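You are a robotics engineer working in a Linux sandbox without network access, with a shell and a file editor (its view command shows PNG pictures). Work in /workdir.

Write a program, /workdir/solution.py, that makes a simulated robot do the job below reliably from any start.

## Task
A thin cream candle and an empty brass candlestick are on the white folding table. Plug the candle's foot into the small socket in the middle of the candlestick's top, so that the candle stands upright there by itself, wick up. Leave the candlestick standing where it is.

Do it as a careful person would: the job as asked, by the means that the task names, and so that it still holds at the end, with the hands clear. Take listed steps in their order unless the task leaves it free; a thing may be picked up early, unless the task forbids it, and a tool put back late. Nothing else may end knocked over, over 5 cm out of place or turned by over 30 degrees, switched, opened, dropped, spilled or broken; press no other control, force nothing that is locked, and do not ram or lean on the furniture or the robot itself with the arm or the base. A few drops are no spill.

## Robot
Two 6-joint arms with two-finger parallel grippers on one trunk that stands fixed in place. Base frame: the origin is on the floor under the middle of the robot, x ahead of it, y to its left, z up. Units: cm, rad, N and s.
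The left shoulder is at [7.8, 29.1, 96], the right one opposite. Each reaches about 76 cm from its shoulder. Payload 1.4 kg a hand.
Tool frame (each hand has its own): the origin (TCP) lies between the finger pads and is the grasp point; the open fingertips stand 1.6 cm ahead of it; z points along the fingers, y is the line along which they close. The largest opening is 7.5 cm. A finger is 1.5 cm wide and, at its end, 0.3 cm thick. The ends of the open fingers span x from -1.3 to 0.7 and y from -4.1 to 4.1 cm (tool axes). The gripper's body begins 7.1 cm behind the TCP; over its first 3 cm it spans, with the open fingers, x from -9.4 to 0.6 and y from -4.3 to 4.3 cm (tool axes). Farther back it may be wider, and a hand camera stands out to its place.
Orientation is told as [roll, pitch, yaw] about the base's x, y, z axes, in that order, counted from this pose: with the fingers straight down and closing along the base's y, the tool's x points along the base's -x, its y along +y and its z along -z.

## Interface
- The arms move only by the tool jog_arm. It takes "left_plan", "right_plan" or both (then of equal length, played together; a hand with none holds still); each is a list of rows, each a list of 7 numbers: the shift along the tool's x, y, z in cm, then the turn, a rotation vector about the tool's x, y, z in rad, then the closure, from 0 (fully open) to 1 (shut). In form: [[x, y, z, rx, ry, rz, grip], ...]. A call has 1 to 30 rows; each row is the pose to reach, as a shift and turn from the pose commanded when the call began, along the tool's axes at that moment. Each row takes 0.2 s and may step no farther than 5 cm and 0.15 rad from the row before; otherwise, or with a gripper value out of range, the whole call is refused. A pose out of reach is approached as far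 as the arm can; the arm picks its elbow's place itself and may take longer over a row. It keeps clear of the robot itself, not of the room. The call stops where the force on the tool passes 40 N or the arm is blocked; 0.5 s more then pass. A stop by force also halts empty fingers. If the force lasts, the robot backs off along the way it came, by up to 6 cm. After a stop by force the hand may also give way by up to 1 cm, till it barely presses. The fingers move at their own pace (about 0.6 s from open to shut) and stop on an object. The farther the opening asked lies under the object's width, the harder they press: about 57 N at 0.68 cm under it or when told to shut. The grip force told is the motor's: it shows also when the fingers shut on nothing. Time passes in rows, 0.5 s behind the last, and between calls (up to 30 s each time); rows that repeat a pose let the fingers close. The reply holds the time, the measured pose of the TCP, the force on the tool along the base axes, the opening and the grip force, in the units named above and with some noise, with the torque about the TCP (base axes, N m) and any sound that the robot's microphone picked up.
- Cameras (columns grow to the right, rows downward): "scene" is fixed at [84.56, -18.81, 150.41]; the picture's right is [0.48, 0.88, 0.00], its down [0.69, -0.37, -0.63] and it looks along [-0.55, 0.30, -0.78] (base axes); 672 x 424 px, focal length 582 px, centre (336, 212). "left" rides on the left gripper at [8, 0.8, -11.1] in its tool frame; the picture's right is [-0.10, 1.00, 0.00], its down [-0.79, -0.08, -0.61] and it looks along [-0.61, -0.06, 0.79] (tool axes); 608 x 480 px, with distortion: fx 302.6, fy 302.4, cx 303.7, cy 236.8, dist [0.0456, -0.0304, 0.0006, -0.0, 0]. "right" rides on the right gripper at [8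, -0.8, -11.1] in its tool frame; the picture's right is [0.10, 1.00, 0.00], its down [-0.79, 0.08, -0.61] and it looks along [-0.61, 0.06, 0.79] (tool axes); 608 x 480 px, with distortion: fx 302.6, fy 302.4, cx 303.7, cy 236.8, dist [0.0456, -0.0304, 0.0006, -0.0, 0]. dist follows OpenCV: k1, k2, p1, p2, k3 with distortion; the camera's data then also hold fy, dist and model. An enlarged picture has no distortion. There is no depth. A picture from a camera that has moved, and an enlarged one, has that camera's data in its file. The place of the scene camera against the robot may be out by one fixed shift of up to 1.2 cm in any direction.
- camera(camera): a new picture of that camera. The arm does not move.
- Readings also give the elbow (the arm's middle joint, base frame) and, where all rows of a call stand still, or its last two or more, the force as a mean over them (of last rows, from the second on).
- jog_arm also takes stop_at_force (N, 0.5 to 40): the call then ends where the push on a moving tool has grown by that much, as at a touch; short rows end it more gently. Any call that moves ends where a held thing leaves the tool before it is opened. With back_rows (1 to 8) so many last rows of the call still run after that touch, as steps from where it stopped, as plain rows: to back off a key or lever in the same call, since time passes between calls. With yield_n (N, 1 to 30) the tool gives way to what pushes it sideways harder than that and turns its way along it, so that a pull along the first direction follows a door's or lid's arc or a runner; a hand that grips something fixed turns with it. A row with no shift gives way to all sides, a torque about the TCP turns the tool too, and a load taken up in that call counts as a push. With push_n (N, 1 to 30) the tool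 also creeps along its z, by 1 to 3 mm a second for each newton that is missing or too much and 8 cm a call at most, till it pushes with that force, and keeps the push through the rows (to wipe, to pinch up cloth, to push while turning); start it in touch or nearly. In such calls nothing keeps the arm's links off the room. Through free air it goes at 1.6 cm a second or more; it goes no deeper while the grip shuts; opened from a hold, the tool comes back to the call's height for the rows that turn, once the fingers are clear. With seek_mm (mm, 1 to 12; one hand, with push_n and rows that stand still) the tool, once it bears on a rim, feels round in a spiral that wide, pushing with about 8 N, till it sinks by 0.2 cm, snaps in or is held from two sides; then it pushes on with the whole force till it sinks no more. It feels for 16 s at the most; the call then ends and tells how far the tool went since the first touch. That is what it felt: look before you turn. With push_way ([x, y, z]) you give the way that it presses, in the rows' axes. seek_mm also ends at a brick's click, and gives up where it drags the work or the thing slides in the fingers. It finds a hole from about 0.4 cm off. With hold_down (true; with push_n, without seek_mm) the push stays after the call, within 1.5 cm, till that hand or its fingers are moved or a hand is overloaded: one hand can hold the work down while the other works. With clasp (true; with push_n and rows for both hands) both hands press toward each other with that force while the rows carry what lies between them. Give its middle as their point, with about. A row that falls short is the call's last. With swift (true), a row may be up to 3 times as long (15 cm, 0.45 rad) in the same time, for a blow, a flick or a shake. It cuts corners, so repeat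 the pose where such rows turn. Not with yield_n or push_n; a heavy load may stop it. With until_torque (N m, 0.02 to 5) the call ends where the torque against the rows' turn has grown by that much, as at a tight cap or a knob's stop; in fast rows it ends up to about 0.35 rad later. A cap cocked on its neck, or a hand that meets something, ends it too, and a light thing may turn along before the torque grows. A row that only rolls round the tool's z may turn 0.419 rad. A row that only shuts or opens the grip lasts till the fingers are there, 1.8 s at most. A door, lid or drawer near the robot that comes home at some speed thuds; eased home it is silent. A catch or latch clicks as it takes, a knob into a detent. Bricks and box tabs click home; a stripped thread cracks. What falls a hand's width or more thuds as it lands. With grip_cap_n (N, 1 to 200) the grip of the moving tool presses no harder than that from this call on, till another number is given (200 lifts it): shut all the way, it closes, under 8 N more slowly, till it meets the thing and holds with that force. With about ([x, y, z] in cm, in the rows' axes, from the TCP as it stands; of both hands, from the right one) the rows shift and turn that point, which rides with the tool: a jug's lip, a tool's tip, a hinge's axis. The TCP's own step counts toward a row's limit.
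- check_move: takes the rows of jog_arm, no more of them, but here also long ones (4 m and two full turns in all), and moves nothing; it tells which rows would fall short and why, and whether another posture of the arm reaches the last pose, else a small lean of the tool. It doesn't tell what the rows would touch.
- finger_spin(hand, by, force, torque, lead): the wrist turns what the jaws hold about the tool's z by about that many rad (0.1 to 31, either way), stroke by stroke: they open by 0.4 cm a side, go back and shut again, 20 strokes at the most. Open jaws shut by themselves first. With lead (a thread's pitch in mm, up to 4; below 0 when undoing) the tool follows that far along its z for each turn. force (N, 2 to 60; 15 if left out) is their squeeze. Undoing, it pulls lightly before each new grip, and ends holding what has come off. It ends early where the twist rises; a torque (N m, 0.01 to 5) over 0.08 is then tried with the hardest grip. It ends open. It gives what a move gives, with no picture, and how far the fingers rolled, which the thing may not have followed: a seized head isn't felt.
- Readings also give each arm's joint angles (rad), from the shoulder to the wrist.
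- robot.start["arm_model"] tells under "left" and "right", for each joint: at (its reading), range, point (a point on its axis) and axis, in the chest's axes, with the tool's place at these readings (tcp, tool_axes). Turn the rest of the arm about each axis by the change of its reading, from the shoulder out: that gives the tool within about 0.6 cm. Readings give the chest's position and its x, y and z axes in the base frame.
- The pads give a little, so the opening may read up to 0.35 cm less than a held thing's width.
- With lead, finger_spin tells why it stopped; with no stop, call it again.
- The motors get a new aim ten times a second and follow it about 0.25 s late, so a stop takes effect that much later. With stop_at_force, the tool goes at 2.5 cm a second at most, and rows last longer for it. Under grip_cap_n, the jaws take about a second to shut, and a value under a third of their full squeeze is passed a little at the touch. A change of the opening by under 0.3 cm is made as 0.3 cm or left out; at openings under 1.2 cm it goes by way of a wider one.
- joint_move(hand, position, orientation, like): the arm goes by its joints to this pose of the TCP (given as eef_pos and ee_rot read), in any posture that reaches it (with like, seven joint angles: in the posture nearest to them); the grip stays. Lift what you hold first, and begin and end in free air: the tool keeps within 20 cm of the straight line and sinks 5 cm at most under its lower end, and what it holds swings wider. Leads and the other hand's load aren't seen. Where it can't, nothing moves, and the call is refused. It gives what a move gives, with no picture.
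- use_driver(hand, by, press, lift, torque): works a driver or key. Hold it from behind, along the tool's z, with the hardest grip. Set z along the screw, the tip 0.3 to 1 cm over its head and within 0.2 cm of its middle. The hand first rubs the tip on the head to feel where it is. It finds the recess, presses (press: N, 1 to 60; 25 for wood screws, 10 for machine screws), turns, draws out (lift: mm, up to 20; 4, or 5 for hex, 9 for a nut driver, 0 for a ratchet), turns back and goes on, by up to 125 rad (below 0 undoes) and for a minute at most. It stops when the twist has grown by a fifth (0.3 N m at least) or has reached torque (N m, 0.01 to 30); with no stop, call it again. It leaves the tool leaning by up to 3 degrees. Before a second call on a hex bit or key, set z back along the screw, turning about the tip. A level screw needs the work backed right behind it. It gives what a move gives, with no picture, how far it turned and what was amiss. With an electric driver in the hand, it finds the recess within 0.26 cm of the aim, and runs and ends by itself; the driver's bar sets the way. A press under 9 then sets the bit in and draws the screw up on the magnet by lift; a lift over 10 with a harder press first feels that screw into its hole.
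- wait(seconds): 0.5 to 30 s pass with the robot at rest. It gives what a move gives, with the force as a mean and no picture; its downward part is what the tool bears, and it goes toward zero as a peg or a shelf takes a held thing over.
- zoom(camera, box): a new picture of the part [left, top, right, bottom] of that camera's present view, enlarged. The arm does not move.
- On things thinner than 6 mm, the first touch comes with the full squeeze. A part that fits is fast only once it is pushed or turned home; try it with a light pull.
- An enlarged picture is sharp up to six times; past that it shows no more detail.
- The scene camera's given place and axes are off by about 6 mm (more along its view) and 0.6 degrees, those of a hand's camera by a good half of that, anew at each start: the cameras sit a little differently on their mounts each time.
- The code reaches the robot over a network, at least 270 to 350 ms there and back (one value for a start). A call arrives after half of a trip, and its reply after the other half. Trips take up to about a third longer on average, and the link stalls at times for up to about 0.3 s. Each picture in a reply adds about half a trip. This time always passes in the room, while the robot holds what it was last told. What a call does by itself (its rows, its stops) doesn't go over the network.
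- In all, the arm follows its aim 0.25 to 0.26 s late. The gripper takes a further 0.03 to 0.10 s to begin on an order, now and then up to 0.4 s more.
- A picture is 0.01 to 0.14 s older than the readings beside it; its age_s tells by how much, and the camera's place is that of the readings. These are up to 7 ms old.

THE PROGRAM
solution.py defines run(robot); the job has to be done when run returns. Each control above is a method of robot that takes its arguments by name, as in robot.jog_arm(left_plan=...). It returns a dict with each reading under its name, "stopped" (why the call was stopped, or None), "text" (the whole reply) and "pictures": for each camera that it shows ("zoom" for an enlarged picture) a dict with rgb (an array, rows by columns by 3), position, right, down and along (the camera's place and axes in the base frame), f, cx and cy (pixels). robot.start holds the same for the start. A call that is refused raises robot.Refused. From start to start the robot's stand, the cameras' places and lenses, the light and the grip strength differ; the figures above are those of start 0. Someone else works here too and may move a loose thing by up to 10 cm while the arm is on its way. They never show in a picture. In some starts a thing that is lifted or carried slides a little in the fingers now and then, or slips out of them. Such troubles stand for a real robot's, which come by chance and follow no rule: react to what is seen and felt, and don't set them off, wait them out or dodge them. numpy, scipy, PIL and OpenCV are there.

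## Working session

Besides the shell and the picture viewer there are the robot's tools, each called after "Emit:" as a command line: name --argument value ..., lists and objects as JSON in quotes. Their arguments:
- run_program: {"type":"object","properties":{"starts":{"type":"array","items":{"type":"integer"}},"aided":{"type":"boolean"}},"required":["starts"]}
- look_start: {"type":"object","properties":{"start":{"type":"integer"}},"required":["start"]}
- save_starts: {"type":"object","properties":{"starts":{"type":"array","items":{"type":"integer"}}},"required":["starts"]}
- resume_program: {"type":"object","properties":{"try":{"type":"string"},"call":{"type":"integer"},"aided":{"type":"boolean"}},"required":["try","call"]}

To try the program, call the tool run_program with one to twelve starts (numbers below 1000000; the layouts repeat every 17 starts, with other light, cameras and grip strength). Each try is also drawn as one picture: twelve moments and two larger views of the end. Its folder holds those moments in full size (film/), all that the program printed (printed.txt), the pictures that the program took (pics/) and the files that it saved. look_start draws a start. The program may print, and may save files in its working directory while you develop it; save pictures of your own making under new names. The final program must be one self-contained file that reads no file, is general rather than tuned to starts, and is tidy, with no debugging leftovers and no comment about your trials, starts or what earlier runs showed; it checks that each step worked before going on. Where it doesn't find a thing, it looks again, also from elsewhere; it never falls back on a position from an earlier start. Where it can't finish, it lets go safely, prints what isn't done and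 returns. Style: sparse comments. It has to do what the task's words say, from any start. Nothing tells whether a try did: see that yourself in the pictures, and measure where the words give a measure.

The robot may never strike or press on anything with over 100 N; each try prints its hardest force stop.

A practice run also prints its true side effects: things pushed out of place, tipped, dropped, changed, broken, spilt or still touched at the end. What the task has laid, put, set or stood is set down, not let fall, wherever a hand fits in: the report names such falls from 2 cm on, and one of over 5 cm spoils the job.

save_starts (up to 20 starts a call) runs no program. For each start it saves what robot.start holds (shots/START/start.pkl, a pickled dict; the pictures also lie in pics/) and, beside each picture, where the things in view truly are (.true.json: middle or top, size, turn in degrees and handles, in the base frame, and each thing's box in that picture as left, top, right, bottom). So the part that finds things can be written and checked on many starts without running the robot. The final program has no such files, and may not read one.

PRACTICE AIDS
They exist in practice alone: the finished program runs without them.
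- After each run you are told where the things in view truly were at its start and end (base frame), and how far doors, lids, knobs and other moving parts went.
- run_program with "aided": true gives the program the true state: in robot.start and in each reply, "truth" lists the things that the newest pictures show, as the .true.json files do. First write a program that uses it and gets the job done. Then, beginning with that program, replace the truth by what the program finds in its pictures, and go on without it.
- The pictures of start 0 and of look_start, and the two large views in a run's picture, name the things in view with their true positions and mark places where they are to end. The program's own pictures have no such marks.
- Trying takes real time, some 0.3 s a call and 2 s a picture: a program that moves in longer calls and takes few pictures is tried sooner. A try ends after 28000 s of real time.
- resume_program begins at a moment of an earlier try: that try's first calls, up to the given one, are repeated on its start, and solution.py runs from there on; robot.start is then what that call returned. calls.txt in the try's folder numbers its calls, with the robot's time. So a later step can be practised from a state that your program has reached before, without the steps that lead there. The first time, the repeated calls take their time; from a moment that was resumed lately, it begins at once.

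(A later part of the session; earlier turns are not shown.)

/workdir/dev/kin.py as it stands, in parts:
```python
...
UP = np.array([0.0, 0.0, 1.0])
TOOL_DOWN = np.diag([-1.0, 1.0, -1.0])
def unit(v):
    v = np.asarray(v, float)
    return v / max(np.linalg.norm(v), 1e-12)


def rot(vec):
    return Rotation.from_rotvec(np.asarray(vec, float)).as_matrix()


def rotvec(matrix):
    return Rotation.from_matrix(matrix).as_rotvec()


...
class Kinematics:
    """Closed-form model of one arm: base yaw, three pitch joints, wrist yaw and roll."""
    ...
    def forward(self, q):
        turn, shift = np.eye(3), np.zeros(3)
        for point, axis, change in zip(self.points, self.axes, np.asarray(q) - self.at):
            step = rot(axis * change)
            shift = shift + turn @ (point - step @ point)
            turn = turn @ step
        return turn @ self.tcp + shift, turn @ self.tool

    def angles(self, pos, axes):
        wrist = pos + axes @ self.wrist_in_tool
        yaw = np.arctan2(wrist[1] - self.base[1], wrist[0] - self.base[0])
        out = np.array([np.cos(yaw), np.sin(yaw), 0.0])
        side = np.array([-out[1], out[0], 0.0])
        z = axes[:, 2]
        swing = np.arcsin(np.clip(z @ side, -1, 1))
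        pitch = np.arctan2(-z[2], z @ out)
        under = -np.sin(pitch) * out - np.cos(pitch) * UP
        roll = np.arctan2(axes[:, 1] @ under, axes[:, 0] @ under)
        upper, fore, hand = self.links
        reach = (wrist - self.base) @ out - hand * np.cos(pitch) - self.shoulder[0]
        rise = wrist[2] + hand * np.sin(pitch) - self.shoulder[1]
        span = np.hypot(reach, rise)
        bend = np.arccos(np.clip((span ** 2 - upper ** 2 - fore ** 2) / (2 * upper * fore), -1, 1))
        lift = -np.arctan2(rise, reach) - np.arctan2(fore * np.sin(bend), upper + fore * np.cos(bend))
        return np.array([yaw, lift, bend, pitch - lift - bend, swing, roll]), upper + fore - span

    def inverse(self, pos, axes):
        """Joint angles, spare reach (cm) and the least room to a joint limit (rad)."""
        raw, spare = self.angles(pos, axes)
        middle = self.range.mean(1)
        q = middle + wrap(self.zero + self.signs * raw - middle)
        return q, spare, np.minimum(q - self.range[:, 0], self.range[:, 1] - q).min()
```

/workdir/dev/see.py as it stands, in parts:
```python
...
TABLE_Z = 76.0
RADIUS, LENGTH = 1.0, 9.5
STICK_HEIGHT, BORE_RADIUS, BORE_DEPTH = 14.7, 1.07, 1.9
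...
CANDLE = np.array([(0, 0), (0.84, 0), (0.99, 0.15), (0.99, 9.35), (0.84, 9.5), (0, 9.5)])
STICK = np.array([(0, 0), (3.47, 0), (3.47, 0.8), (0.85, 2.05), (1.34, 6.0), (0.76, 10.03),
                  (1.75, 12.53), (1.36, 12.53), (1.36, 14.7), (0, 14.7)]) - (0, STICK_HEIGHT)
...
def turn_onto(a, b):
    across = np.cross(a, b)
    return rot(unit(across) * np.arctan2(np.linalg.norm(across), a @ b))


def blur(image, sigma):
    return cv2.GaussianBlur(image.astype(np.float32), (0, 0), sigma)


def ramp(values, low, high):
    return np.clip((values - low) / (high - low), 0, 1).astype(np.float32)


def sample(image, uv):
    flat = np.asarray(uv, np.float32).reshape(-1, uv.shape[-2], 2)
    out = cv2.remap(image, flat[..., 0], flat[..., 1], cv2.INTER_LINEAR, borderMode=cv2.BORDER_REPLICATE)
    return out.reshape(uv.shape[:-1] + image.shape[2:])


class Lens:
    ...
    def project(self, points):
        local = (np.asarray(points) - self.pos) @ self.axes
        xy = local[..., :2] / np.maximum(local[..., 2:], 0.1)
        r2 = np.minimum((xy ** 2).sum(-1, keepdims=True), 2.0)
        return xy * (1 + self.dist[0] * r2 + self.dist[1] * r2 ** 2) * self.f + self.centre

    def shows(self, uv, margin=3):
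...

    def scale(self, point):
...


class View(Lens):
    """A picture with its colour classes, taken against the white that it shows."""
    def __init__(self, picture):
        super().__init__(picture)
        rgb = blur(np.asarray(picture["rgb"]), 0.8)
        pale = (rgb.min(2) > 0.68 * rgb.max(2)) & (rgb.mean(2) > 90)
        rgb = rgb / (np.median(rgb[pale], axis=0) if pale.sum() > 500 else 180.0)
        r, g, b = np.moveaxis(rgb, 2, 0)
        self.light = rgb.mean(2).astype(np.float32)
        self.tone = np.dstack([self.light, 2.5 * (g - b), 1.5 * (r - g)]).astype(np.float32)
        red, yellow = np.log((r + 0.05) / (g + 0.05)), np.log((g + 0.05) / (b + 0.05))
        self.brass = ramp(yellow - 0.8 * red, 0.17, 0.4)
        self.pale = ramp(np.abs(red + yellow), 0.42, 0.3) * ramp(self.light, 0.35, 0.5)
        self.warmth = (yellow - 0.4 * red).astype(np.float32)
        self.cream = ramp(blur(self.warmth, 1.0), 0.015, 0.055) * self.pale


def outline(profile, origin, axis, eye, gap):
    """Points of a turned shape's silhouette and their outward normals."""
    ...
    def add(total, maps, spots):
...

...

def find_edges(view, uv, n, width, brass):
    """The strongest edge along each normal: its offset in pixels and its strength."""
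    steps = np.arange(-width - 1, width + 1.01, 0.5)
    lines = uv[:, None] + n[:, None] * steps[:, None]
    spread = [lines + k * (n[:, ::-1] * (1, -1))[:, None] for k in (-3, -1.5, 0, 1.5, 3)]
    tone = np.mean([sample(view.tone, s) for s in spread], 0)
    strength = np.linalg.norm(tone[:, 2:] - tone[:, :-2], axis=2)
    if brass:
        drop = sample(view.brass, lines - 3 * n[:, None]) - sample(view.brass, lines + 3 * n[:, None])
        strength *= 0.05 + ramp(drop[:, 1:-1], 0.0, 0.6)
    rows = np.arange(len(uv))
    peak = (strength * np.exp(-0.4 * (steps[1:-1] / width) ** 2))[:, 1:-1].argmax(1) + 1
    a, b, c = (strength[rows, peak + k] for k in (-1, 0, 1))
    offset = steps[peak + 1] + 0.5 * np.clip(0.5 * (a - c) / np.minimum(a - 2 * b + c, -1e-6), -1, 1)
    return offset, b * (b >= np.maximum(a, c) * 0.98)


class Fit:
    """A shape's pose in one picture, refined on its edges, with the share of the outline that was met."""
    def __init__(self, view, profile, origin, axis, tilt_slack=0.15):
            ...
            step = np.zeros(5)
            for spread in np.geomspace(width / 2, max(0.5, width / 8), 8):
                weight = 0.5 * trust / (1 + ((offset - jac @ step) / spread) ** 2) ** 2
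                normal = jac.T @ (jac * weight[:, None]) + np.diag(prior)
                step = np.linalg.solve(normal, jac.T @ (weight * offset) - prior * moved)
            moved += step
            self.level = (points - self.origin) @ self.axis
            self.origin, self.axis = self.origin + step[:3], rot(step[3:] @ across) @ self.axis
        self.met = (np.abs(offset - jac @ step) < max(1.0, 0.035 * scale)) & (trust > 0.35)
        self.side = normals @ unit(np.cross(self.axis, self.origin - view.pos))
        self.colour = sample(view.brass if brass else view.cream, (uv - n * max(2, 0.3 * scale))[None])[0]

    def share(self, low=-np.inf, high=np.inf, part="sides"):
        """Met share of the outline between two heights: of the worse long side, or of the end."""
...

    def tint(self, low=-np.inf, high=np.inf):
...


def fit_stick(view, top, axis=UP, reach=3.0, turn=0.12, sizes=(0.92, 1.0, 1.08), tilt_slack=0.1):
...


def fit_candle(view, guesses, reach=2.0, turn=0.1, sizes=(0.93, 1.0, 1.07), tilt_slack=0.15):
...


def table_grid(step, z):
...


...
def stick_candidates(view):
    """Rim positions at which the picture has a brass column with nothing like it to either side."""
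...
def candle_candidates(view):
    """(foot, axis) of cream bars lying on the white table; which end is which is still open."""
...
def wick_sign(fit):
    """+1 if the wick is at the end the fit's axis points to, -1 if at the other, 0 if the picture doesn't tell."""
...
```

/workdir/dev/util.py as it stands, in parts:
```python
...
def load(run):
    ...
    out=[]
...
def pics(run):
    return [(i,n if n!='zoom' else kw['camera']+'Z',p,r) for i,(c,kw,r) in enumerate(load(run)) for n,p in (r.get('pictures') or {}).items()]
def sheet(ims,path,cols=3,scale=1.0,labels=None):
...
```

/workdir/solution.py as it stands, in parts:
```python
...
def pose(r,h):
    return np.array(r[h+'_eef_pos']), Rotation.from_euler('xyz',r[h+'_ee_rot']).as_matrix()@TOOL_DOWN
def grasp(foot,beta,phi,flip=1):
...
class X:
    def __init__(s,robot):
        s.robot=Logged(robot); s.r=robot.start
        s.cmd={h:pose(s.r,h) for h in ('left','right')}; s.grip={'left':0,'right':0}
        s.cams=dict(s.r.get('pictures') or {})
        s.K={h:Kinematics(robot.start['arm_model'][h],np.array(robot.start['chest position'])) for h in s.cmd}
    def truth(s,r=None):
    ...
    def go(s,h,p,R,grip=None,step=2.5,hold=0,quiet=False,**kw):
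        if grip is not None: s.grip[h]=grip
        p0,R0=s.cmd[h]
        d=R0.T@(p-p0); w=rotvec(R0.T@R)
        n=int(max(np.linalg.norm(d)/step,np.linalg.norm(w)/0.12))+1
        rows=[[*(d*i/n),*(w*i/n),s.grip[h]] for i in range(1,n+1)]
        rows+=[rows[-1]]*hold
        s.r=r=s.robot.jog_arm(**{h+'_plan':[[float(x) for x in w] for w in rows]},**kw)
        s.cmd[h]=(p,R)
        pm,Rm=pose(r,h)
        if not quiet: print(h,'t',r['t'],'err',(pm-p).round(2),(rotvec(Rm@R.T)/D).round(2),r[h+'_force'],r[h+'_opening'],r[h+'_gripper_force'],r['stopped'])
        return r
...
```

View /workdir/pics/a.png

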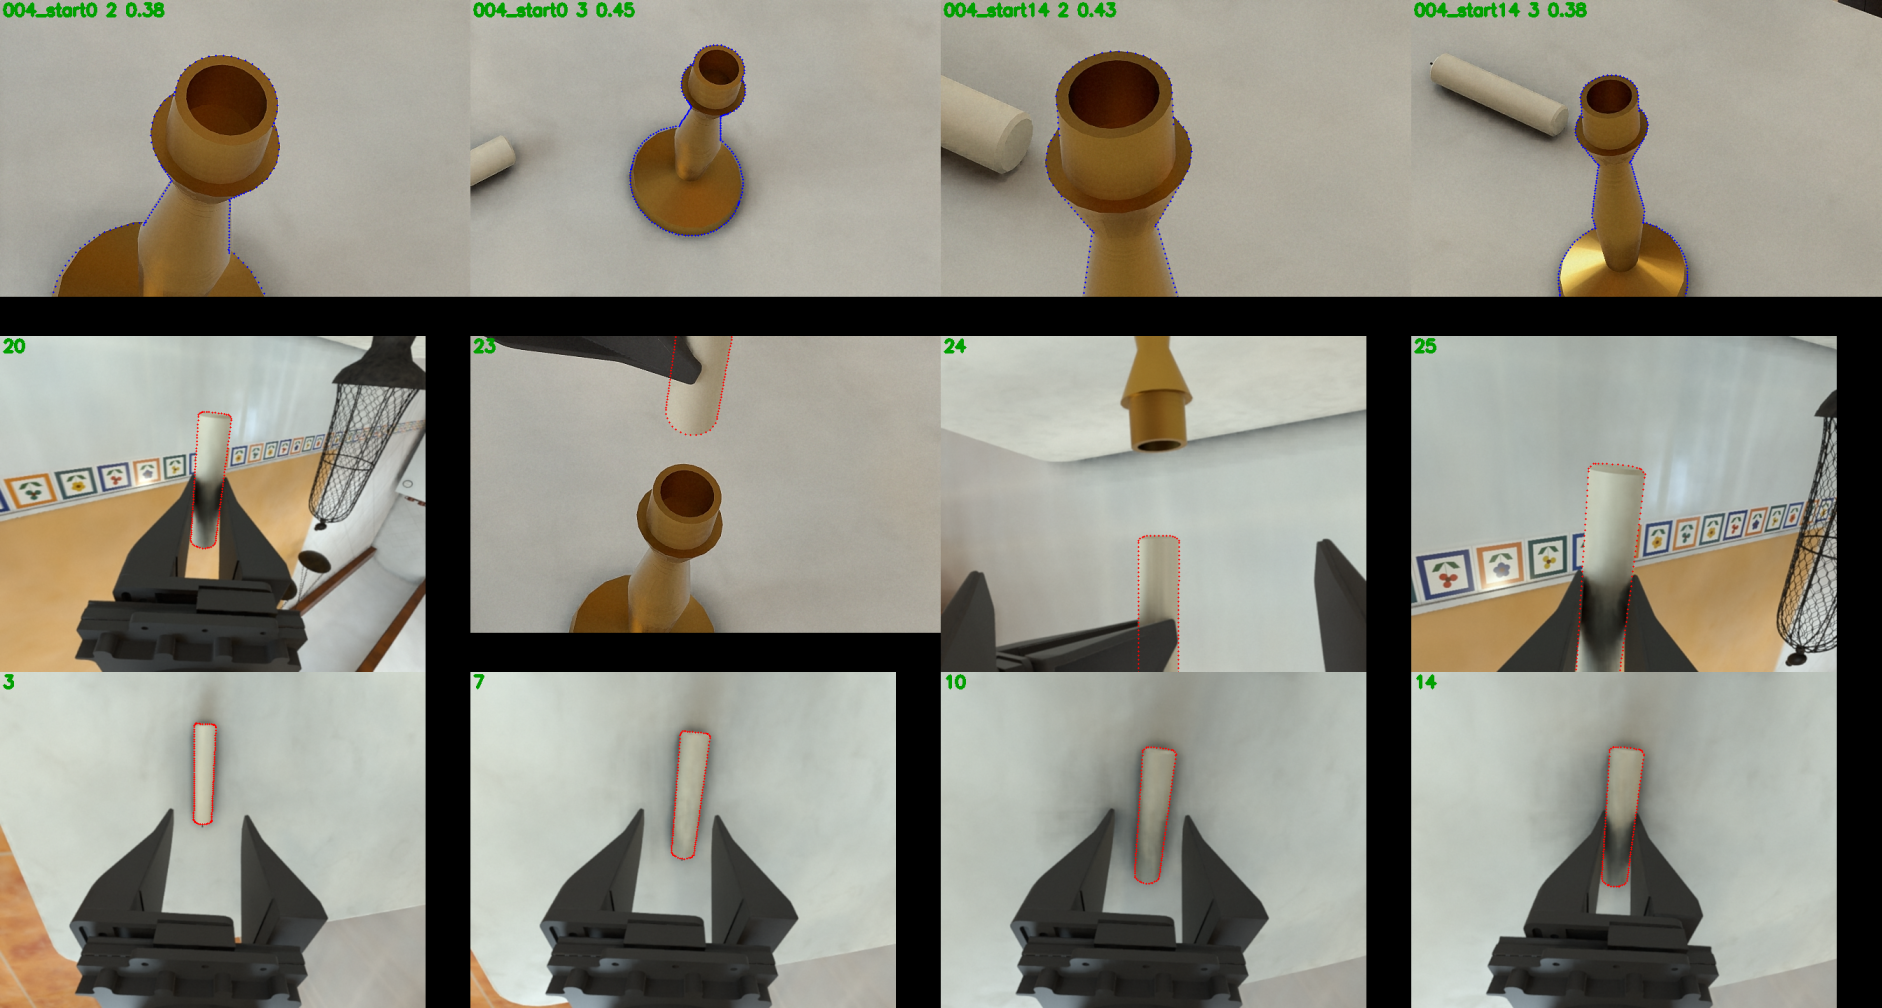

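```bash
cd /workdir/dev && python3 - <<'EOF'
s=open('see.py').read()
s=s.replace("def find_edges(view, uv, n, width, brass):","def find_edges(view, uv, n, width, brass_depth):")
s=s.replace("""    if brass:
        drop = sample(view.brass, lines - 3 * n[:, None])""","""    if brass_depth:
        drop = sample(view.brass, lines - brass_depth * n[:, None])""")
s=s.replace("find_edges(view, uv, n, width, brass)\n","find_edges(view, uv, n, width, brass * max(3, 0.25 * scale))\n")
s=s.replace("< max(1.0, 0.035 * scale))","< max(1.0, (0.06 if brass else 0.035) * scale))")
s=s.replace("""        self.cream = ramp(""","""        self.floor = ramp(red, 0.15, 0.25) * ramp(self.light, 0.3, 0.4) * (1 - self.brass)
        self.cream = ramp(""")
open('see.py','w').write(s)
EOF
cat > act.py <<'EOF'
import itertools
from see import *

DEG = np.pi / 180
OPEN_WIDTH = 7.5
# Friction lets a joint rest this far (rad) behind its command, at the least.
JOINT_LAG = np.array([3, 11, 7, 7, 6, 5]) * 1e-3
HOLD_HEIGHT = 4.3
HAND_SPHERES = np.array(
    [(8, 0, -11.1, 2.6), (3.5, 0, -12.5, 1.5), (-4.4, 0, -13, 3.6), (-4.4, 0, -18.5, 4.0)]
    + [(x, y, -8.6, 2.0) for x in (-7.6, -4.4, -1.2) for y in (-3.6, 0, 3.6)]
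    + [(x, y, z, 1.4) for x, z in ((-0.7, -4.8), (-4.2, -4.8), (-1.2, -2.2)) for y in (-2.6, 2.6)])
TIP_SPHERES = np.array([(-0.3, y, 0.6, 1.0) for y in (-2.2, 2.2)])


class Setback(Exception):
    """A step didn't work out; the job is taken up again from what is seen then."""


class Arm:
    def __init__(self, robot, name):
        self.robot, self.name = robot, name
        start = robot.start
        self.kin = Kinematics(start["arm_model"][name], np.array(start["chest position"]))
        self.read(start)
        self.lens = Lens(start["pictures"][name])
        self.mount = self.axes.T @ (self.lens.pos - self.pos), self.axes.T @ self.lens.axes
        self.aim, self.lead = self.q.copy(), np.zeros(6)
        self.width = self.opening
        self.held = None

    def read(self, reply):
        self.pos = np.array(reply[self.name + "_eef_pos"], float)
        self.axes = Rotation.from_euler("xyz", reply[self.name + "_ee_rot"]).as_matrix() @ TOOL_DOWN
        self.q = self.kin.inverse(self.pos, self.axes)[0]
        self.opening = reply[self.name + "_opening"]
        self.force = np.array(reply[self.name + "_force"], float)

    def read_camera(self, lens):
        self.axes = lens.axes @ self.mount[1].T
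        self.pos = lens.pos - self.axes @ self.mount[0]
        self.q = self.kin.inverse(self.pos, self.axes)[0]

    def camera_lens(self):
        self.lens.pos, self.lens.axes = self.pos + self.axes @ self.mount[0], self.axes @ self.mount[1]
        return self.lens

    def to_tool(self, foot, axis):
        return self.axes.T @ (foot - self.pos), self.axes.T @ axis

    def candle(self):
        return self.pos + self.axes @ self.held[0], self.axes @ self.held[1]

    def grips_candle(self):
        return self.width == 0 and 1.5 < self.opening < 2.4

    def joints(self, pos, axes):
        q, spare, room = self.kin.inverse(pos, axes)
        if spare < 0.25 or room < -0.12:
            raise Setback(f"the {self.name} arm doesn't reach")
        return np.clip(q, self.kin.range[:, 0] + 0.02, self.kin.range[:, 1] - 0.02)

    def spheres(self, q):
        """Rough body of the arm: hand first, then fingertips and load, then the links."""
        pos, axes = self.kin.forward(q)
        local = [HAND_SPHERES, TIP_SPHERES]
        if self.held is not None:
            local.append([(*(self.held[0] + self.held[1] * h), RADIUS) for h in np.linspace(1, LENGTH - 1, 4)])
        local = np.vstack(local)
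        elbow, wrist = self.kin.link_ends(q)
        links = [(*(elbow + (wrist - elbow) * t), 4.5) for t in (0, 0.33, 0.67, 1)]
        return np.vstack([np.column_stack([pos + local[:, :3] @ axes.T, local[:, 3]]), links])

    def play(self, path, widths=None, **options):
        """One row for each posture, each joint commanded ahead by the lag of its friction."""
        widths = np.broadcast_to(self.width if widths is None else widths, len(path))
        centre = self.aim - self.q - self.lead
        if np.abs(path[-1] - self.q).max() > 0.3:
            centre = np.clip(centre, -0.004, 0.004)
        aims, last, lead = [], self.q.copy(), self.lead
        for q in path:
            moves = np.abs(q - last) > 1e-3
            lead = np.where(moves, np.sign(q - last) * JOINT_LAG, lead)
            last = np.where(moves, q, last)
            aims.append(np.clip(q + centre + lead, self.kin.range[:, 0] + 0.005, self.kin.range[:, 1] - 0.005))
            aims[-1][2] = max(aims[-1][2], self.kin.zero[2] + 0.12)
        for first in range(0, len(aims), 24):
            pos, axes = self.kin.forward(self.aim)
            rows = []
            for aim, width in zip(aims[first:first + 24], widths[first:]):
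                p, r = self.kin.forward(aim)
                rows.append([float(v) for v in (*(axes.T @ (p - pos)), *rotvec(axes.T @ r), np.clip(1 - width / OPEN_WIDTH, 0, 1))])
            reply = self.robot.jog_arm(**{self.name + "_plan": rows}, **options)
            self.read(reply)
            self.aim, self.width = aim, width
            self.lead = np.clip(self.aim - self.q - centre, -JOINT_LAG, JOINT_LAG)
            cut_short = reply["stopped"] or any("out of reach" in key for key in reply)
            if cut_short:
                self.aim, self.lead = self.q.copy(), np.zeros(6)
                trace(self.name, "cut short", reply["stopped"], [v for k, v in reply.items() if "out of reach" in k])
            if self.held is not None and width == 0 and self.opening < 1.5:
                self.held = None
                raise Setback("the candle slipped out of the fingers")
            if cut_short:
                return False
        return True

    def steps(self, corners, stride):
        """Postures along a joint path, at most `stride` cm apart and eased at both ends."""
        fine = np.vstack([np.linspace(a, b, 12, endpoint=False) for a, b in zip(corners, corners[1:])] + [corners[-1]])
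        poses = [self.kin.forward(q) for q in fine]
        cost = [max(np.linalg.norm(b[0] - a[0]) / stride, np.linalg.norm(rotvec(a[1].T @ b[1])) / 0.085) + 1e-9
                for a, b in zip(poses, poses[1:])]
        run = np.concatenate([[0], np.cumsum(cost)])
        pace = np.minimum(1, 0.4 * np.minimum(np.arange(1, 400), np.arange(399, 0, -1)))
        count = int(np.ceil(run[-1])) + 2
        pace = np.minimum(pace[:count], pace[:count][::-1])
        marks = np.cumsum(pace) / pace.sum() * run[-1]
        return np.column_stack([np.interp(marks, run, column) for column in fine.T])

    def glide(self, pos, axes=None, width=None, stride=1.5, **options):
        """Straight move of the tool."""
        axes = self.axes if axes is None else axes
        turn = rotvec(axes @ self.axes.T)
        count = int(np.linalg.norm(pos - self.pos) / 2) + 1
        corners = [self.joints(self.pos + (pos - self.pos) * t, rot(turn * t) @ self.axes) for t in np.linspace(0, 1, count + 1)[1:]]
        return self.play(self.steps([self.q] + corners, stride), width, **options)

    def settle(self, pos, axes, within, **options):
        for _ in range(3):
            arrived = self.glide(pos, axes, **options)
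            if not arrived or np.linalg.norm(self.pos - pos) < within:
                break
        return arrived

    def set_width(self, width):
        self.play([self.q] * 3, width)


def grasp_axes(axis, lean, roll, toward):
    """Tool axes for a lying candle: x toward its foot (or its wick), leaning along it and rolled about it."""
    ahead = -axis * toward
    side = unit(np.cross(ahead, UP))
    down = np.cross(ahead, side) * np.cos(roll) + side * np.sin(roll)
    z = down * np.cos(lean) + ahead * np.sin(lean)
    x = ahead * np.cos(lean) - down * np.sin(lean)
    return np.column_stack([x, np.cross(z, x), z])


def pitched_axes(heading, pitch):
    out = np.array([np.cos(heading), np.sin(heading), 0.0])
    z, x = out * np.cos(pitch) - UP * np.sin(pitch), -UP * np.cos(pitch) - out * np.sin(pitch)
    return np.column_stack([x, np.cross(z, x), z])


def grasp_point(centre, axes, width):
    """The TCP at which the lower fingertip meets the table, with the candle's axis between the fingers."""
    corners = np.array([(x, y * (width / 2 + 0.3), 1.6) for x in (-1.1, 0.5) for y in (-1, 1)]) @ axes.T
    return centre - axes[:, 2] * (RADIUS + corners[:, 2].min()) / axes[2, 2]


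def heading_to(arm, point):
    return np.arctan2(point[1] - arm.kin.base[1], point[0] - arm.kin.base[0])


def upright_pose(held, foot, heading):
    """Tool pose that stands the held candle upright with its foot at the given point."""
    level = pitched_axes(heading, 0.0)
    axes = turn_onto(level @ held[1], UP) @ level
    return foot - axes @ held[0], axes


def fuse(sightings):
    """Foot offset from the rim and tilt of the candle from several cameras, each sure only across its line of sight."""
    weights, tilt_weights = [], []
    for offset, axis, sight, distance in sightings:
        across = 0.015 + 0.0004 * distance + 0.015 * np.linalg.norm(offset)
        weights.append(np.linalg.inv(across ** 2 * np.eye(3) + (0.15 + 0.03 * distance) ** 2 * np.outer(sight, sight)))
        level = unit(sight[:2])
        tilt_weights.append(np.linalg.inv((0.5 * DEG) ** 2 * np.eye(2) + (5 * DEG) ** 2 * np.outer(level, level)))
    offset = np.linalg.solve(sum(weights), sum(w @ s[0] for w, s in zip(weights, sightings)))
    tilt = np.linalg.solve(sum(tilt_weights), sum(w @ s[1][:2] for w, s in zip(tilt_weights, sightings)))
    misfit = max(np.sqrt((s[0] - offset) @ w @ (s[0] - offset)) for w, s in zip(weights, sightings))
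    doubt = np.sqrt(np.linalg.eigvalsh(np.linalg.inv(sum(weights))[:2, :2])[-1])
    return offset, unit([*tilt, np.sqrt(max(1 - tilt @ tilt, 0.01))]), misfit, doubt


class Job:
    def __init__(self, robot):
        self.robot = robot
        self.arms = {name: Arm(robot, name) for name in ("right", "left")}
        self.scene = Lens(robot.start["pictures"]["scene"])
        self.rim = None
        self.seen_rim = {}
        self.ground = table_grid(1.0, TABLE_Z)
        self.table_votes = np.zeros(self.ground.shape[:2])
        self.short_arms = set()

    def other(self, arm):
        return self.arms["left" if arm.name == "right" else "right"]

    # Looking

    def look(self, camera, centre=None, size=None):
        """A new picture, enlarged to about `size` cm round `centre` if these are given."""
        arm = self.arms.get(camera)
        lens = arm.camera_lens() if arm else self.scene
        zoom = 1 if centre is None else min(6, lens.size[1] / (size * lens.scale(centre)))
        if zoom < 1.15:
            picture = self.robot.camera(camera=camera)["pictures"][camera]
        else:
            half = lens.size / zoom / 2
            middle = np.clip(lens.project(centre), half, lens.size - half)
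            box = [float(v) for v in (*np.maximum(middle - half, 0), *np.minimum(middle + half, lens.size))]
            picture = self.robot.zoom(camera=camera, box=box)["pictures"]["zoom"]
        view = View(picture)
        view.camera = camera
        if arm:
            arm.read_camera(view)
        return view

    def note_table(self, view):
        uv = view.project(self.ground)
        near = np.linalg.norm(self.ground - view.pos, axis=2) < (200 if view.camera == "scene" else 32)
        self.table_votes += (sample(view.pale, uv) - 3 * sample(view.floor, uv)) * view.shows(uv) * near

    def stick_in(self, view):
        """Looks closely at each candidate for the candlestick and notes where it stands."""
        for top in stick_candidates(view):
            close = self.look(view.camera, top - UP * 7, 24)
            fit = fit_stick(close, top, reach=4, sizes=(0.86, 0.93, 1.0, 1.07, 1.15))
            show(fit, STICK, "find")
            if fit.share() > 0.5 and fit.tint() > 0.5 and fit.axis[2] > np.cos(12 * DEG):
                self.note_stick(fit)
                return fit
        return None

    def note_stick(self, fit):
        camera = fit.view.camera
        self.seen_rim[camera] = fit.origin, fit.axis
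        height = TABLE_Z + STICK_HEIGHT
        if camera == "scene":
            ray = fit.origin - fit.view.pos
            self.rim = fit.origin + 0.5 * ray * (height - fit.origin[2]) / ray[2]
        else:
            pivot = self.arms[camera].pos
            self.rim = pivot + turn_onto(fit.axis, UP) @ (fit.origin - pivot)
        self.rim[2] = height

    def candle_in(self, view):
        """Looks closely at each candidate for the lying candle; gives its foot, its axis and whether the wick was told."""
        for foot, axis in candle_candidates(view):
            close = self.look(view.camera, foot + axis * LENGTH / 2, 15)
            fit = fit_candle(close, [(foot, axis)], 2.0, 0.17, (0.85, 0.92, 1.0, 1.08, 1.17), 0.05)
            show(fit, CANDLE, "find")
            if is_candle(fit):
                ray = fit.origin + fit.axis * LENGTH / 2 - close.pos
                centre = close.pos + ray * (0.5 + 0.5 * (TABLE_Z + RADIUS - close.pos[2]) / ray[2])
                centre[2] = TABLE_Z + RADIUS
                sign = wick_sign(fit)
                axis = unit(fit.axis * (1, 1, 0)) * (sign or 1)
                return centre - axis * LENGTH / 2, axis, sign != 0
        return None

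    def views(self):
        """Pictures of the table: from the scene camera, then from the hands at one place after another."""
        view = self.look("scene")
        self.note_table(view)
        yield view
        for swing, out in ((0, 30), (-20, 34), (20, 34), (0, 42), (-40, 34), (40, 34)):
            for arm in self.arms.values():
                if arm.held is None:
                    self.park(self.other(arm))
                    heading = heading_to(arm, (60, 0)) + swing * DEG * np.sign(-arm.kin.base[1])
                    place = arm.kin.base + out * np.array([np.cos(heading), np.sin(heading), 0])
                    try:
                        self.travel(arm, np.array([*place[:2], TABLE_Z + 29]), pitched_axes(heading, 57 * DEG), OPEN_WIDTH)
                    except Setback:
                        continue
                    yield self.look(arm.name)
            view = self.look("scene")
            self.note_table(view)
            yield view

    def survey(self):
        stick = candle = None
        for count, view in enumerate(self.views()):
            stick = stick or self.stick_in(view)
            if not (candle and candle[2]):
                candle = self.candle_in(view) or candle
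            if stick and candle and (candle[2] or count >= 2):
                break
        if not (stick and candle):
            raise LookupError("can't find the " + ("candle on the table" if stick else "candlestick standing on the table"))
        trace("survey", self.rim, candle)
        return candle

    # Moving

    def clearance(self, arm, q, others=None):
        """Least gap (cm) of the arm to the table, the candlestick and the other arm."""
        body = arm.spheres(q)
        hand = body[:len(HAND_SPHERES)]
        gaps = [(hand[:, 2] - hand[:, 3]).min() - TABLE_Z, (body[:, 2] - body[:, 3]).min() - TABLE_Z + 3]
        if self.rim is not None:
            aside = np.linalg.norm(body[:, :2] - self.rim[:2], axis=1)
            for radius, top in ((1.8, self.rim[2]), (3.6, TABLE_Z + 1.5)):
                gaps.append((np.hypot(np.maximum(aside - radius, 0), np.maximum(body[:, 2] - top, 0)) - body[:, 3]).min())
        if others is not None:
            apart = np.linalg.norm(body[:, None, :3] - others[:, :3], axis=2) - body[:, 3:] - others[:, 3]
            gaps.append(apart.min() - 2)
        return min(gaps)

    def travel(self, arm, pos, axes, width=None):
        """Long move by the joints, by way of a detour where the direct path isn't clear."""
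        goal = arm.joints(pos, axes)
        others = self.other(arm).spheres(self.other(arm).q)
        ends = [min(3.0, self.clearance(arm, q, others) - 0.3) for q in (arm.q, goal)]

        def margin(corners):
            fine = np.vstack([np.linspace(a, b, 10) for a, b in zip(corners, corners[1:])])
            wanted = np.interp(np.linspace(0, 1, len(fine)), (0, 0.3, 0.7, 1), (ends[0], 3, 3, ends[1]))
            return min(self.clearance(arm, q, others) - w for q, w in zip(fine, wanted))

        def aside(q, back, rise):
            p, r = arm.kin.forward(q)
            q, spare, room = arm.kin.inverse(p + UP * rise - back * unit((p - arm.kin.base) * (1, 1, 0)), r)
            return [q] if spare > 0.5 and room > 0.02 else []

        shifts = ((0, 5), (5, 5), (8, 0), (3, 10), (10, 10), (15, 5), (8, 18), (16, 18))
        routes = [[]] + [aside((arm.q + goal) / 2, *s) for s in shifts] + [aside(arm.q, *s) + aside(goal, *s) for s in shifts]
        best = None
        for route in routes:
            score = margin([arm.q, *route, goal])
            if best is None or score > best[0]:
                best = score, route
            if score >= 0:
                break
        if best[0] < -2:
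            raise Setback(f"no clear way for the {arm.name} arm")
        if not arm.play(arm.steps([arm.q, *best[1], goal], 2.5), width):
            raise Setback(f"the {arm.name} arm was stopped on its way")

    def park(self, arm):
        """Takes an empty hand off the table, unless it is well away already."""
        reach = (arm.pos - arm.kin.base)[:2]
        inward = reach[1] * np.sign(-arm.kin.base[1])
        if arm.held is None and (np.linalg.norm(reach) > 37 or inward > 22):
            heading = 0.3 * heading_to(arm, (60, 0))
            place = arm.kin.base + 30 * np.array([np.cos(heading), np.sin(heading), 0])
            self.travel(arm, np.array([*place[:2], TABLE_Z + 27]), pitched_axes(heading, 60 * DEG))

    # Planning

    def strain(self, arm, pos, axes, spare_wanted):
        """How near the pose is to the arm's limits; infinite where it can't be taken."""
        q, spare, room = arm.kin.inverse(pos, axes)
        if spare < spare_wanted or room < 0.0:
            return np.inf, q
        return 3 * max(0, spare_wanted + 2 - spare) + 40 * max(0, 0.15 - room), q

    def socket_strain(self, arm, held):
        if arm.name in self.short_arms:
            return np.inf
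        heading = heading_to(arm, self.rim)
        return max(self.strain(arm, *upright_pose(held, self.rim + UP * h, heading), 1.5)[0] for h in (-2, 2))

    def best_grasp(self, arm, foot, axis, final, slack=0.0):
        """(cost, hold height, lean, roll, toward) of the best grasp; a final one also has to reach the socket."""
        options = []
        ways = [(HOLD_HEIGHT, 1)] if final else [(h, t) for h in (LENGTH / 2, 2.5, LENGTH - 2.5) for t in (1, -1)]
        for (height, toward), lean in itertools.product(ways, (-15, -7, 0, 7, 14) if final else (-35, -25, -12, 0, 12, 24)):
            held = (np.array([height, 0, 0.9]) @ rot([0, -lean * DEG, 0]).T, np.array([-1.0, 0, 0]) @ rot([0, -lean * DEG, 0]).T)
            base = 0.3 * abs(lean - 4) + (self.socket_strain(arm, held) if final else 3 * abs(height - LENGTH / 2))
            for roll in range(-36, 37, 4) if np.isfinite(base) else ():
                axes = grasp_axes(axis, lean * DEG, roll * DEG, toward)
                strain, q = self.strain(arm, grasp_point(foot + axis * height, axes, 2.0), axes, 1.5 - slack)
                cost = base + strain + 0.3 * abs(roll) + 0.015 * roll ** 2 + 2 * max(0, abs(roll) - 28)
                if np.isfinite(cost):
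                    options.append((cost, q, (height, lean * DEG, roll * DEG, toward)))
        best = (np.inf,)
        for cost, q, grasp in sorted(options, key=lambda o: o[0]):
            if cost >= best[0]:
                break
            gap = self.clearance(arm, q)
            if gap > 0.8 - slack:
                best = min(best, (cost + 5 * max(0, 2.8 - gap), *grasp))
        return best

    def choose_grasp(self, foot, axis):
        """The hand, and whether its grasp leads to the socket or only to a better place on the table."""
        for final, limit in ((True, 45), (False, np.inf)):
            cost, name = min((self.best_grasp(arm, foot, axis, final)[0], name) for name, arm in self.arms.items())
            trace("grasp", final, name, cost)
            if cost < limit:
                return self.arms[name], final
        raise LookupError("the candle lies where no hand can take it")

    # Picking up and laying down

    def sight_candle(self, arm, foot, axis):
        view = self.look(arm.name)
        self.note_table(view)
        fit = fit_candle(view, [(foot, axis)], 2.5, 0.14)
        if not is_candle(fit):
            for foot, found in candle_candidates(view)[:2]:
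                if found @ axis < 0:
                    foot, found = foot + found * LENGTH, -found
                fit = fit_candle(view, [(foot, found)], 2.0, 0.17, (0.85, 0.92, 1.0, 1.08, 1.17))
                if is_candle(fit):
                    break
        show(fit, CANDLE, "sight")
        if not is_candle(fit) or abs(fit.axis[2]) > 0.35:
            raise Setback("the candle isn't where it was")
        return fit

    def pick(self, arm, foot, axis, final):
        self.park(self.other(arm))
        grasp = self.best_grasp(arm, foot, axis, final)
        back, wick_told, wide = 8.0, False, 4.0
        for _ in range(12):
            if not np.isfinite(grasp[0]):
                raise Setback("no grasp from here")
            height, lean, roll, toward = grasp[1:]
            axes = grasp_axes(axis, lean, roll, toward)
            touch = grasp_point(foot + axis * height, axes, wide)
            if back > 5:
                self.travel(arm, touch - axes[:, 2] * back, axes, OPEN_WIDTH)
            elif not arm.settle(touch - axes[:, 2] * back, axes, 0.3, width=wide):
                raise Setback("the hand was stopped above the candle")
            fit = self.sight_candle(arm, foot, axis)
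            shift = np.linalg.norm(fit.origin - foot) + 5 * np.linalg.norm(fit.axis - axis)
            foot, axis = fit.origin, fit.axis
            if back > 5 and not wick_told:
                close = self.look(arm.name, foot + axis * LENGTH / 2, 12.5)
                sign = wick_sign(Fit(close, CANDLE, foot, axis))
                trace("wick", sign)
                wick_told = sign != 0
                if sign < 0:
                    foot, axis, shift = foot + axis * LENGTH, -axis, np.inf
            trace("pick", back, grasp, foot, axis, shift)
            if shift > (4 if back > 5 else 1.5):
                if back < 5:
                    arm.glide(arm.pos - arm.axes[:, 2] * (8 - back))
                back, wick_told = 8.0, wick_told and np.isinf(shift)
                grasp = self.best_grasp(arm, foot, axis, final, 0.8)
            elif back > 5:
                back = 2.6
                grasp = self.best_grasp(arm, foot, axis, final, 0.8)
                if np.isfinite(grasp[0]) and grasp[4] != toward:
                    back = 8.0
            elif back > 1:
                back = 0.7
            elif abs(arm.to_tool(foot + axis * height, axis)[0][1]) < 0.45:
                break
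        else:
            raise Setback("the hand doesn't come to rest over the candle")
        axes = grasp_axes(axis, lean, roll, toward)
        widths = np.array([wide, wide, 3.4, 2.9, 2.5, 2.2, 2.0])
        points = [grasp_point(foot + axis * height, axes, w) - UP * 0.45 for w in widths]
        points[0] = (arm.pos + points[0]) / 2
        path = [arm.joints(p, axes) for p in points]
        arm.play(np.repeat(path, 2, axis=0), np.repeat(widths, 2))
        arm.set_width(0)
        if not arm.grips_candle():
            raise Setback("the fingers missed the candle")
        foot, axis = arm.to_tool(foot, axis)
        arm.held = foot * (1, 0, 1), unit(axis * (1, 0, 1))
        arm.glide(arm.pos + UP * 3.5 - arm.axes[:, 2])
        self.check_hold(arm)

    def check_hold(self, arm, view=None):
        """Measures how the candle sits in the fingers."""
        view = view or self.look(arm.name)
        foot, axis = arm.candle()
        fit = fit_candle(view, [(foot, axis)], 0.8, 0.04, (0.97, 1.0, 1.03))
        if not is_held_candle(fit):
            pads = foot + axis * ((arm.pos - foot) @ axis)
            turns = [rot(arm.axes[:, 1] * a * DEG) for a in (0, -10, 10, -20, 20, -32, 32)]
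            fit = fit_candle(view, [(pads + r @ (foot - pads), r @ axis) for r in turns], 3.0, 0.07, (0.9, 0.95, 1.0, 1.05))
        show(fit, CANDLE, "hold")
        if not is_held_candle(fit):
            arm.set_width(0)
            raise Setback("can't see the candle in the fingers")
        arm.held = arm.to_tool(fit.origin, fit.axis)
        trace("held", arm.held, "depth", arm.held[0][2] - arm.held[1][2] * arm.held[0][0] / arm.held[1][0], arm.opening)
        return fit

    def free_spots(self):
        """Table points well inside its edges and off the candlestick."""
        inside = cv2.distanceTransform((blur(self.table_votes, 1) > -0.3).astype(np.uint8), cv2.DIST_L2, 3)
        known = blur(self.table_votes > 0.4, 2.5)
        away = np.linalg.norm(self.ground[..., :2] - self.rim[:2], axis=2)
        good = (inside > 5.5) & (known > 0.8) & (away > 9)
        good[1::2] = good[:, 1::2] = False
        return self.ground[good] + UP * RADIUS, inside[good]

    def lay_down(self, arm):
        """Lays the held candle where a hand can take it to the socket, or else as near to that as this hand can."""
        held = arm.held
        here = arm.pos + arm.axes @ (held[0] + held[1] * LENGTH / 2)
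        level = turn_onto(held[1], np.array([np.sign(held[1][0]), 0, 0]))
        options = []
        spots, room = self.free_spots()
        for centre, edge in zip(spots, room):
            if np.linalg.norm((centre - here)[:2]) > 24:
                continue
            for angle in np.arange(0, 360, 20) * DEG:
                axis = np.array([np.cos(angle), np.sin(angle), 0])
                if edge < 5.5 + 3 * abs(axis[0]):
                    continue
                for roll in (0, -12, 12, -22, 22, -30, 30):
                    axes = grasp_axes(axis, 0, roll * DEG, -np.sign(held[1][0])) @ level
                    pos = centre - axes @ (held[0] + held[1] * LENGTH / 2)
                    strain, q = self.strain(arm, pos, axes, 1.5)
                    if np.isfinite(strain):
                        cost = 0.5 * strain + 0.008 * roll ** 2 + 0.3 * np.linalg.norm((centre - here)[:2]) + 1.5 * max(0, 10 - edge)
                        options.append((cost + self.regrasp_cost(centre, axis), q, pos, axes))
                        break
        options.sort(key=lambda o: o[0])
        choice = next((o for o in options if self.clearance(arm, o[1]) > 2.2), None)
        if choice is None:
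            raise Setback("no place to lay the candle")
        _, _, pos, axes = choice
        trace("lay", choice[0], pos, axes @ held[1])
        self.park(self.other(arm))
        self.travel(arm, pos + UP * 3.5 - axes[:, 2], axes)
        self.put_on_table(arm, pos, axes)

    def regrasp_cost(self, centre, axis):
        """Rough cost of the final grasp for a candle lying there."""
        best = 100.0
        for arm in self.arms.values():
            base = self.socket_strain(arm, (np.array([HOLD_HEIGHT, 0, 0.9]), np.array([-1.0, 0, 0])))
            for roll in (0, -10, 10, -18, 18, -26, 26) if np.isfinite(base) else ():
                axes = grasp_axes(axis, 0, roll * DEG, 1)
                strain = self.strain(arm, centre - axes[:, 2], axes, 2.0)[0]
                best = min(best, base + strain + 0.3 * abs(roll) + 0.015 * roll ** 2)
        return best

    def put_on_table(self, arm, pos, axes):
        arm.glide(pos + UP * 1.0, axes)
        for _ in range(6):
            before = arm.pos[2]
            arm.glide(np.array([*pos[:2], before - 0.7]), axes, stride=0.4)
            trace("lower", before - arm.pos[2], arm.pos[2] - pos[2])
            if before - arm.pos[2] < 0.2:
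                break
        arm.held = None
        rise = abs(axes[2, 1]) / 2
        widths = np.array([2.0, 2.3, 2.6, 2.9, 3.2, 3.2])
        arm.play([arm.joints(arm.pos + UP * rise * (w - 2), arm.axes) for w in widths], widths)
        arm.glide(arm.pos - arm.axes[:, 2] * 7, stride=1.0)

    # Plugging in

    def watch_from_aside(self, arm):
        """Sets the free hand's camera on the candlestick, across the line of sight of the carrying hand."""
        eye = self.other(arm)
        heading = heading_to(arm, self.rim)
        plugged = arm.spheres(arm.joints(*upright_pose(arm.held, self.rim, heading)))
        others = np.vstack([plugged, arm.spheres(arm.q)])
        options = []
        for swing, distance in itertools.product((-24, -12, 0, 12, 24), (31, 35, 39, 44)):
            angle = heading_to(eye, self.rim) + swing * DEG
            axes = pitched_axes(angle, 38 * DEG) @ rot([0, 0, 0])
            place = self.rim + UP * 6 - distance * np.array([np.cos(angle), np.sin(angle), 0])
            pos = place - axes @ eye.mount[0]
            strain, q = self.strain(eye, pos, axes, 1.0)
            if np.isfinite(strain) and self.clearance(eye, q, others) > 3:
                options.append((strain + 0.5 * distance + 0.1 * abs(swing) - 40 * abs(np.sin(angle - heading)), swing, distance, pos, axes))
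        if not options:
            raise Setback("no place to watch the candlestick from")
        self.travel(eye, *min(options, key=lambda o: o[0])[3:], OPEN_WIDTH)
        self.locate_stick(eye)

    def locate_stick(self, eye):
        close = self.look(eye.name, self.rim - UP * 6, 26)
        fit = fit_stick(close, self.rim, reach=5, sizes=(0.86, 0.93, 1.0, 1.07, 1.15))
        show(fit, STICK, "locate")
        if fit.share() > 0.6 and fit.tint() > 0.6 and fit.axis[2] > np.cos(12 * DEG):
            self.note_stick(fit)
        elif not (self.stick_in(self.look(eye.name)) or self.stick_in(self.look("scene"))):
            raise Setback("the candlestick isn't where it was")

    def sighting(self, camera, offset, axis, reach):
        """The candle against the candlestick in a camera that stands still, or None where it can't be told."""
        if camera not in self.seen_rim:
            return None
        rim, up = self.seen_rim[camera]
        view = self.look(camera, rim + UP * 1.0, 13 if camera == "scene" else 19)
        stick = fit_stick(view, rim, up, 1.0, 0.035, (1.0,), 0.03)
        show(stick, STICK, "side")
        if stick.share() < 0.4 or stick.tint() < 0.5:
            return None
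        self.seen_rim[camera] = stick.origin, stick.axis
        askew = turn_onto(UP, stick.axis)
        candle = fit_candle(view, [(stick.origin + askew @ offset, askew @ axis)], reach, 0.12, (0.95, 1.0, 1.05))
        show(candle, CANDLE, "side")
        return relate(candle, stick, offset[2])

    def measure(self, arm, offset, axis, reach):
        """Where the candle's foot is against the middle of the rim, and the candle's axis, from all cameras."""
        foot = arm.candle()[0]
        view = self.look(arm.name, foot + UP * 1.5, 11)
        before = arm.candle()
        candle = self.check_hold(arm, view)
        offset, axis = offset + candle.origin - before[0], unit(axis + candle.axis - before[1])
        sightings = [self.sighting(camera, offset, axis, reach) for camera in (self.other(arm).name, "scene")]
        sightings = [s for s in sightings if s]
        if sightings:
            offset, axis = fuse(sightings)[:2]
        if offset[2] < 2.0:
            askew = turn_onto(axis, candle.axis)
            stick = fit_stick(view, candle.origin - askew @ offset, askew @ UP, max(1.0, reach), 0.05, (0.93, 1.0, 1.07), 0.04)
            show(stick, STICK, "own")
            if stick.share(-2.1) > 0.6 and stick.tint(-2.1) > 0.5:
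                sightings += [s for s in [relate(candle, stick, offset[2])] if s]
        for s in sightings:
            trace("   sighting", s[0], np.degrees(s[1][:2]), s[2], s[3])
        if not sightings:
            return None
        result = fuse(sightings)
        if result[2] > 3.5 and len(sightings) == 3:
            result = min((fuse(pair) for pair in itertools.combinations(sightings, 2)), key=lambda r: r[2])
        trace("measure", result[0], np.degrees(result[1][:2]), result[2:])
        return result

    def plug(self, arm):
        self.watch_from_aside(arm)
        if not np.isfinite(self.socket_strain(arm, arm.held)):
            raise Setback("this grasp doesn't reach the socket")
        heading = heading_to(arm, self.rim)
        pos, axes = upright_pose(arm.held, self.rim + UP * 3.2, heading)
        self.travel(arm, pos - 6 * np.array([np.cos(heading), np.sin(heading), 0]), axes)
        self.check_hold(arm)
        pos, axes = upright_pose(arm.held, self.rim + UP * 3.2, heading)
        arm.settle(pos, axes, 0.4)
        # The rim and the vertical as they lie in the carrying arm's own readings.
        rim, up, reach = self.rim.copy(), UP, 3.0
        for attempt in range(14):
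            foot, axis = arm.candle()
            result = self.measure(arm, foot - rim, turn_onto(up, UP) @ axis, reach)
            if result is None:
                raise Setback("can't see the candle over the socket")
            offset, axis, misfit, doubt = result
            foot, read_axis = arm.candle()
            rim, up, reach = foot - offset, turn_onto(axis, UP) @ read_axis, 1.0
            aside, tilt = np.linalg.norm(offset[:2]), np.arccos(axis[2])
            if offset[2] < 0.9 and aside < 0.09 and tilt < 2 * DEG and misfit < 4 and doubt < 0.12:
                if self.push_home(arm, rim, up):
                    return
                height = 1.2
                arm.glide(arm.pos + UP * (rim[2] + height - arm.candle()[0][2]))
            else:
                height = 1.2 if offset[2] > 2 or aside > 0.5 or tilt > 4 * DEG else 0.5
            arm.settle(*self.plug_pose(arm, rim + UP * height, up), 0.08, stride=0.6)
        raise Setback("can't line the candle up with the socket")

    def plug_pose(self, arm, foot, up):
        axes = turn_onto(arm.axes @ arm.held[1], up) @ arm.axes
        pos = foot - axes @ arm.held[0]
        if arm.kin.inverse(pos, axes)[1] < 0.4:
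            self.short_arms.add(arm.name)
        return pos, axes

    def push_home(self, arm, rim, up):
        for depth in (0.5, 1.3, 2.1, 2.5, 2.5):
            arm.glide(*self.plug_pose(arm, rim - UP * depth, up), stride=0.3)
            offset = arm.candle()[0] - rim
            trace("push", depth, offset, arm.force, arm.aim - arm.q)
            peek(self)
        return True

    def let_go(self, arm):
        arm.held = None
        arm.set_width(4.5)
        peek(self)
        arm.glide(arm.pos - unit(arm.axes[:, 2] * (1, 1, 0)) * 7 + UP * 0.5, stride=1.0)
        peek(self)

    def attempt(self):
        foot, axis, _ = self.survey()
        arm, final = self.choose_grasp(foot, axis)
        self.pick(arm, foot, axis, final)
        if not final:
            self.lay_down(arm)
            return False
        self.plug(arm)
        self.let_go(arm)
        return True


def is_candle(fit):
    ends = fit.share(high=1, part="end"), fit.share(low=LENGTH - 1, part="end")
    return fit.share() > 0.6 and fit.tint() > 0.5 and max(ends) > 0.5


def is_held_candle(fit):
    near_foot = fit.share(high=3) > 0.55 and fit.share(high=1, part="end") > 0.5 and fit.tint(high=3) > 0.4
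    near_wick = fit.share(low=LENGTH - 3) > 0.55 and fit.share(low=LENGTH - 1, part="end") > 0.5 and fit.tint(low=LENGTH - 3) > 0.4
    return near_foot or near_wick


def relate(candle, stick, height):
    if candle.share(high=3) < 0.55 or candle.share(high=1, part="end") < 0.4 or candle.tint(high=3) < 0.3:
        return None
    upright = turn_onto(stick.axis, UP)
    sight = stick.origin - stick.view.pos
    return upright @ (candle.origin - stick.origin), upright @ candle.axis, upright @ unit(sight), np.linalg.norm(sight)


def run(robot):
    robot = Logged(robot)
    job = Job(robot)
    job.attempt()
EOF
cat > dbg.py <<'EOF'
import pickle
np.set_printoptions(precision=2, suppress=True, linewidth=200)
LOG = []


class Logged:
    def __init__(self, robot):
        self._r = robot
        self.start, self.Refused = robot.start, robot.Refused
        self.n, self.t, self.truth = 0, 0, None
        LOG.append(self)
        self._save("start", {}, robot.start)

    def _save(self, name, kw, reply):
        self.t = reply.get("t", self.t)
        if reply.get("pictures"):
            self.truth = reply.get("truth")
        with open("log.pkl", "ab") as f:
            pickle.dump((name, kw, reply), f)

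    def __getattr__(self, name):
        def call(**kw):
            reply = getattr(self._r, name)(**kw)
            self.n += 1
            self._save(name, kw, reply)
            return reply
        return call


def fmt(a):
    if isinstance(a, (float, np.floating)):
        return f"{a:.2f}"
    if isinstance(a, (tuple, list)):
        return "(" + " ".join(fmt(x) for x in a) + ")"
    return str(a)


def trace(*args):
    with open("trace.txt", "a") as f:
        print(f"[{LOG[0].n} {LOG[0].t}]" if LOG else "", *[fmt(a) for a in args], file=f)


def show(fit, profile, label):
    name = "stick" if profile is STICK else "candle"
    text = f"{label} {name} {fit.view.camera} s{fit.share():.2f} t{fit.tint():.2f}"
    if profile is CANDLE:
        text += f" low{fit.share(high=3):.2f} e{fit.share(high=1, part='end'):.1f}/{fit.share(low=8.5, part='end'):.1f}"
    else:
        text += f" cup{fit.share(-2.1):.2f}"
    trace("      fit", text, fit.origin, np.degrees(fit.axis))
    with open("fits.pkl", "ab") as f:
        pickle.dump((LOG[0].n, text, fit.view.project(outline(profile, fit.origin, fit.axis, fit.view.pos, 0.2)[0])), f)


def peek(job):
    if "truth" in job.robot.start:
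        job.look("scene", job.rim + UP * 2, 14)
        trace("   truth", [(t["centre"], t["tilt"], t["foot_top_z"]) for t in LOG[0].truth])
EOF
python3 - <<'EOF'
s=open('kin.py').read()
s=s.replace('''    def angles(self, pos, axes):''','''    def link_ends(self, q):
        yaw, lift, bend = ((q - self.zero) * self.signs)[:3]
        out = np.array([np.cos(yaw), np.sin(yaw), 0.0])
        shoulder = self.base * (1, 1, 0) + out * self.shoulder[0] + UP * self.shoulder[1]
        elbow = shoulder + self.links[0] * (out * np.cos(lift) - UP * np.sin(lift))
        return elbow, elbow + self.links[1] * (out * np.cos(lift + bend) - UP * np.sin(lift + bend))

    def angles(self, pos, axes):''')
open('kin.py','w').write(s)
EOF
cat > build.sh <<'EOF'
#!/bin/bash
cd /workdir/dev
( echo "import itertools"; echo; echo "import cv2"; cat kin.py; echo; echo; grep -v '^import cv2\|^from kin' see.py; echo; grep -v '^import itertools\|^from see' act.py; echo; echo; cat dbg.py; [ -n "$1" ] && cat $1 ) > ../solution.py
cp ../solution.py sol.py; python3 -c "import sol"
EOF
chmod +x build.sh; ./build.sh
cat > fits.py <<'EOF'
import sys
from util import *
run=sys.argv[1]; want=[int(a) for a in sys.argv[2:]]
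F=[]
with open(glob.glob(f'/workdir/runs/{run}*/fits.pkl')[0],'rb') as f:
    while True:
        try: F.append(pickle.load(f))
        except EOFError: break
P={i:(n,p) for i,n,p,r in pics(run)}
ims=[];lab=[]
for i in want:
    n,p=P[i]; im=p['rgb'].copy()
    for k,text,uv in F:
        if max(j for j in P if j<=k)==i:
            for u in uv: cv2.circle(im,tuple(int(round(x)) for x in np.clip(u,-9999,9999)),1,(255,0,0) if 'candle' in text else (0,0,255),-1)
    ims.append(im); lab.append(f'{i} {n}')
sheet(ims,'a.png',cols=min(4,len(ims)),scale=.62 if len(ims)>2 else 1,labels=lab)
EOF
```

```text
(no output)
```

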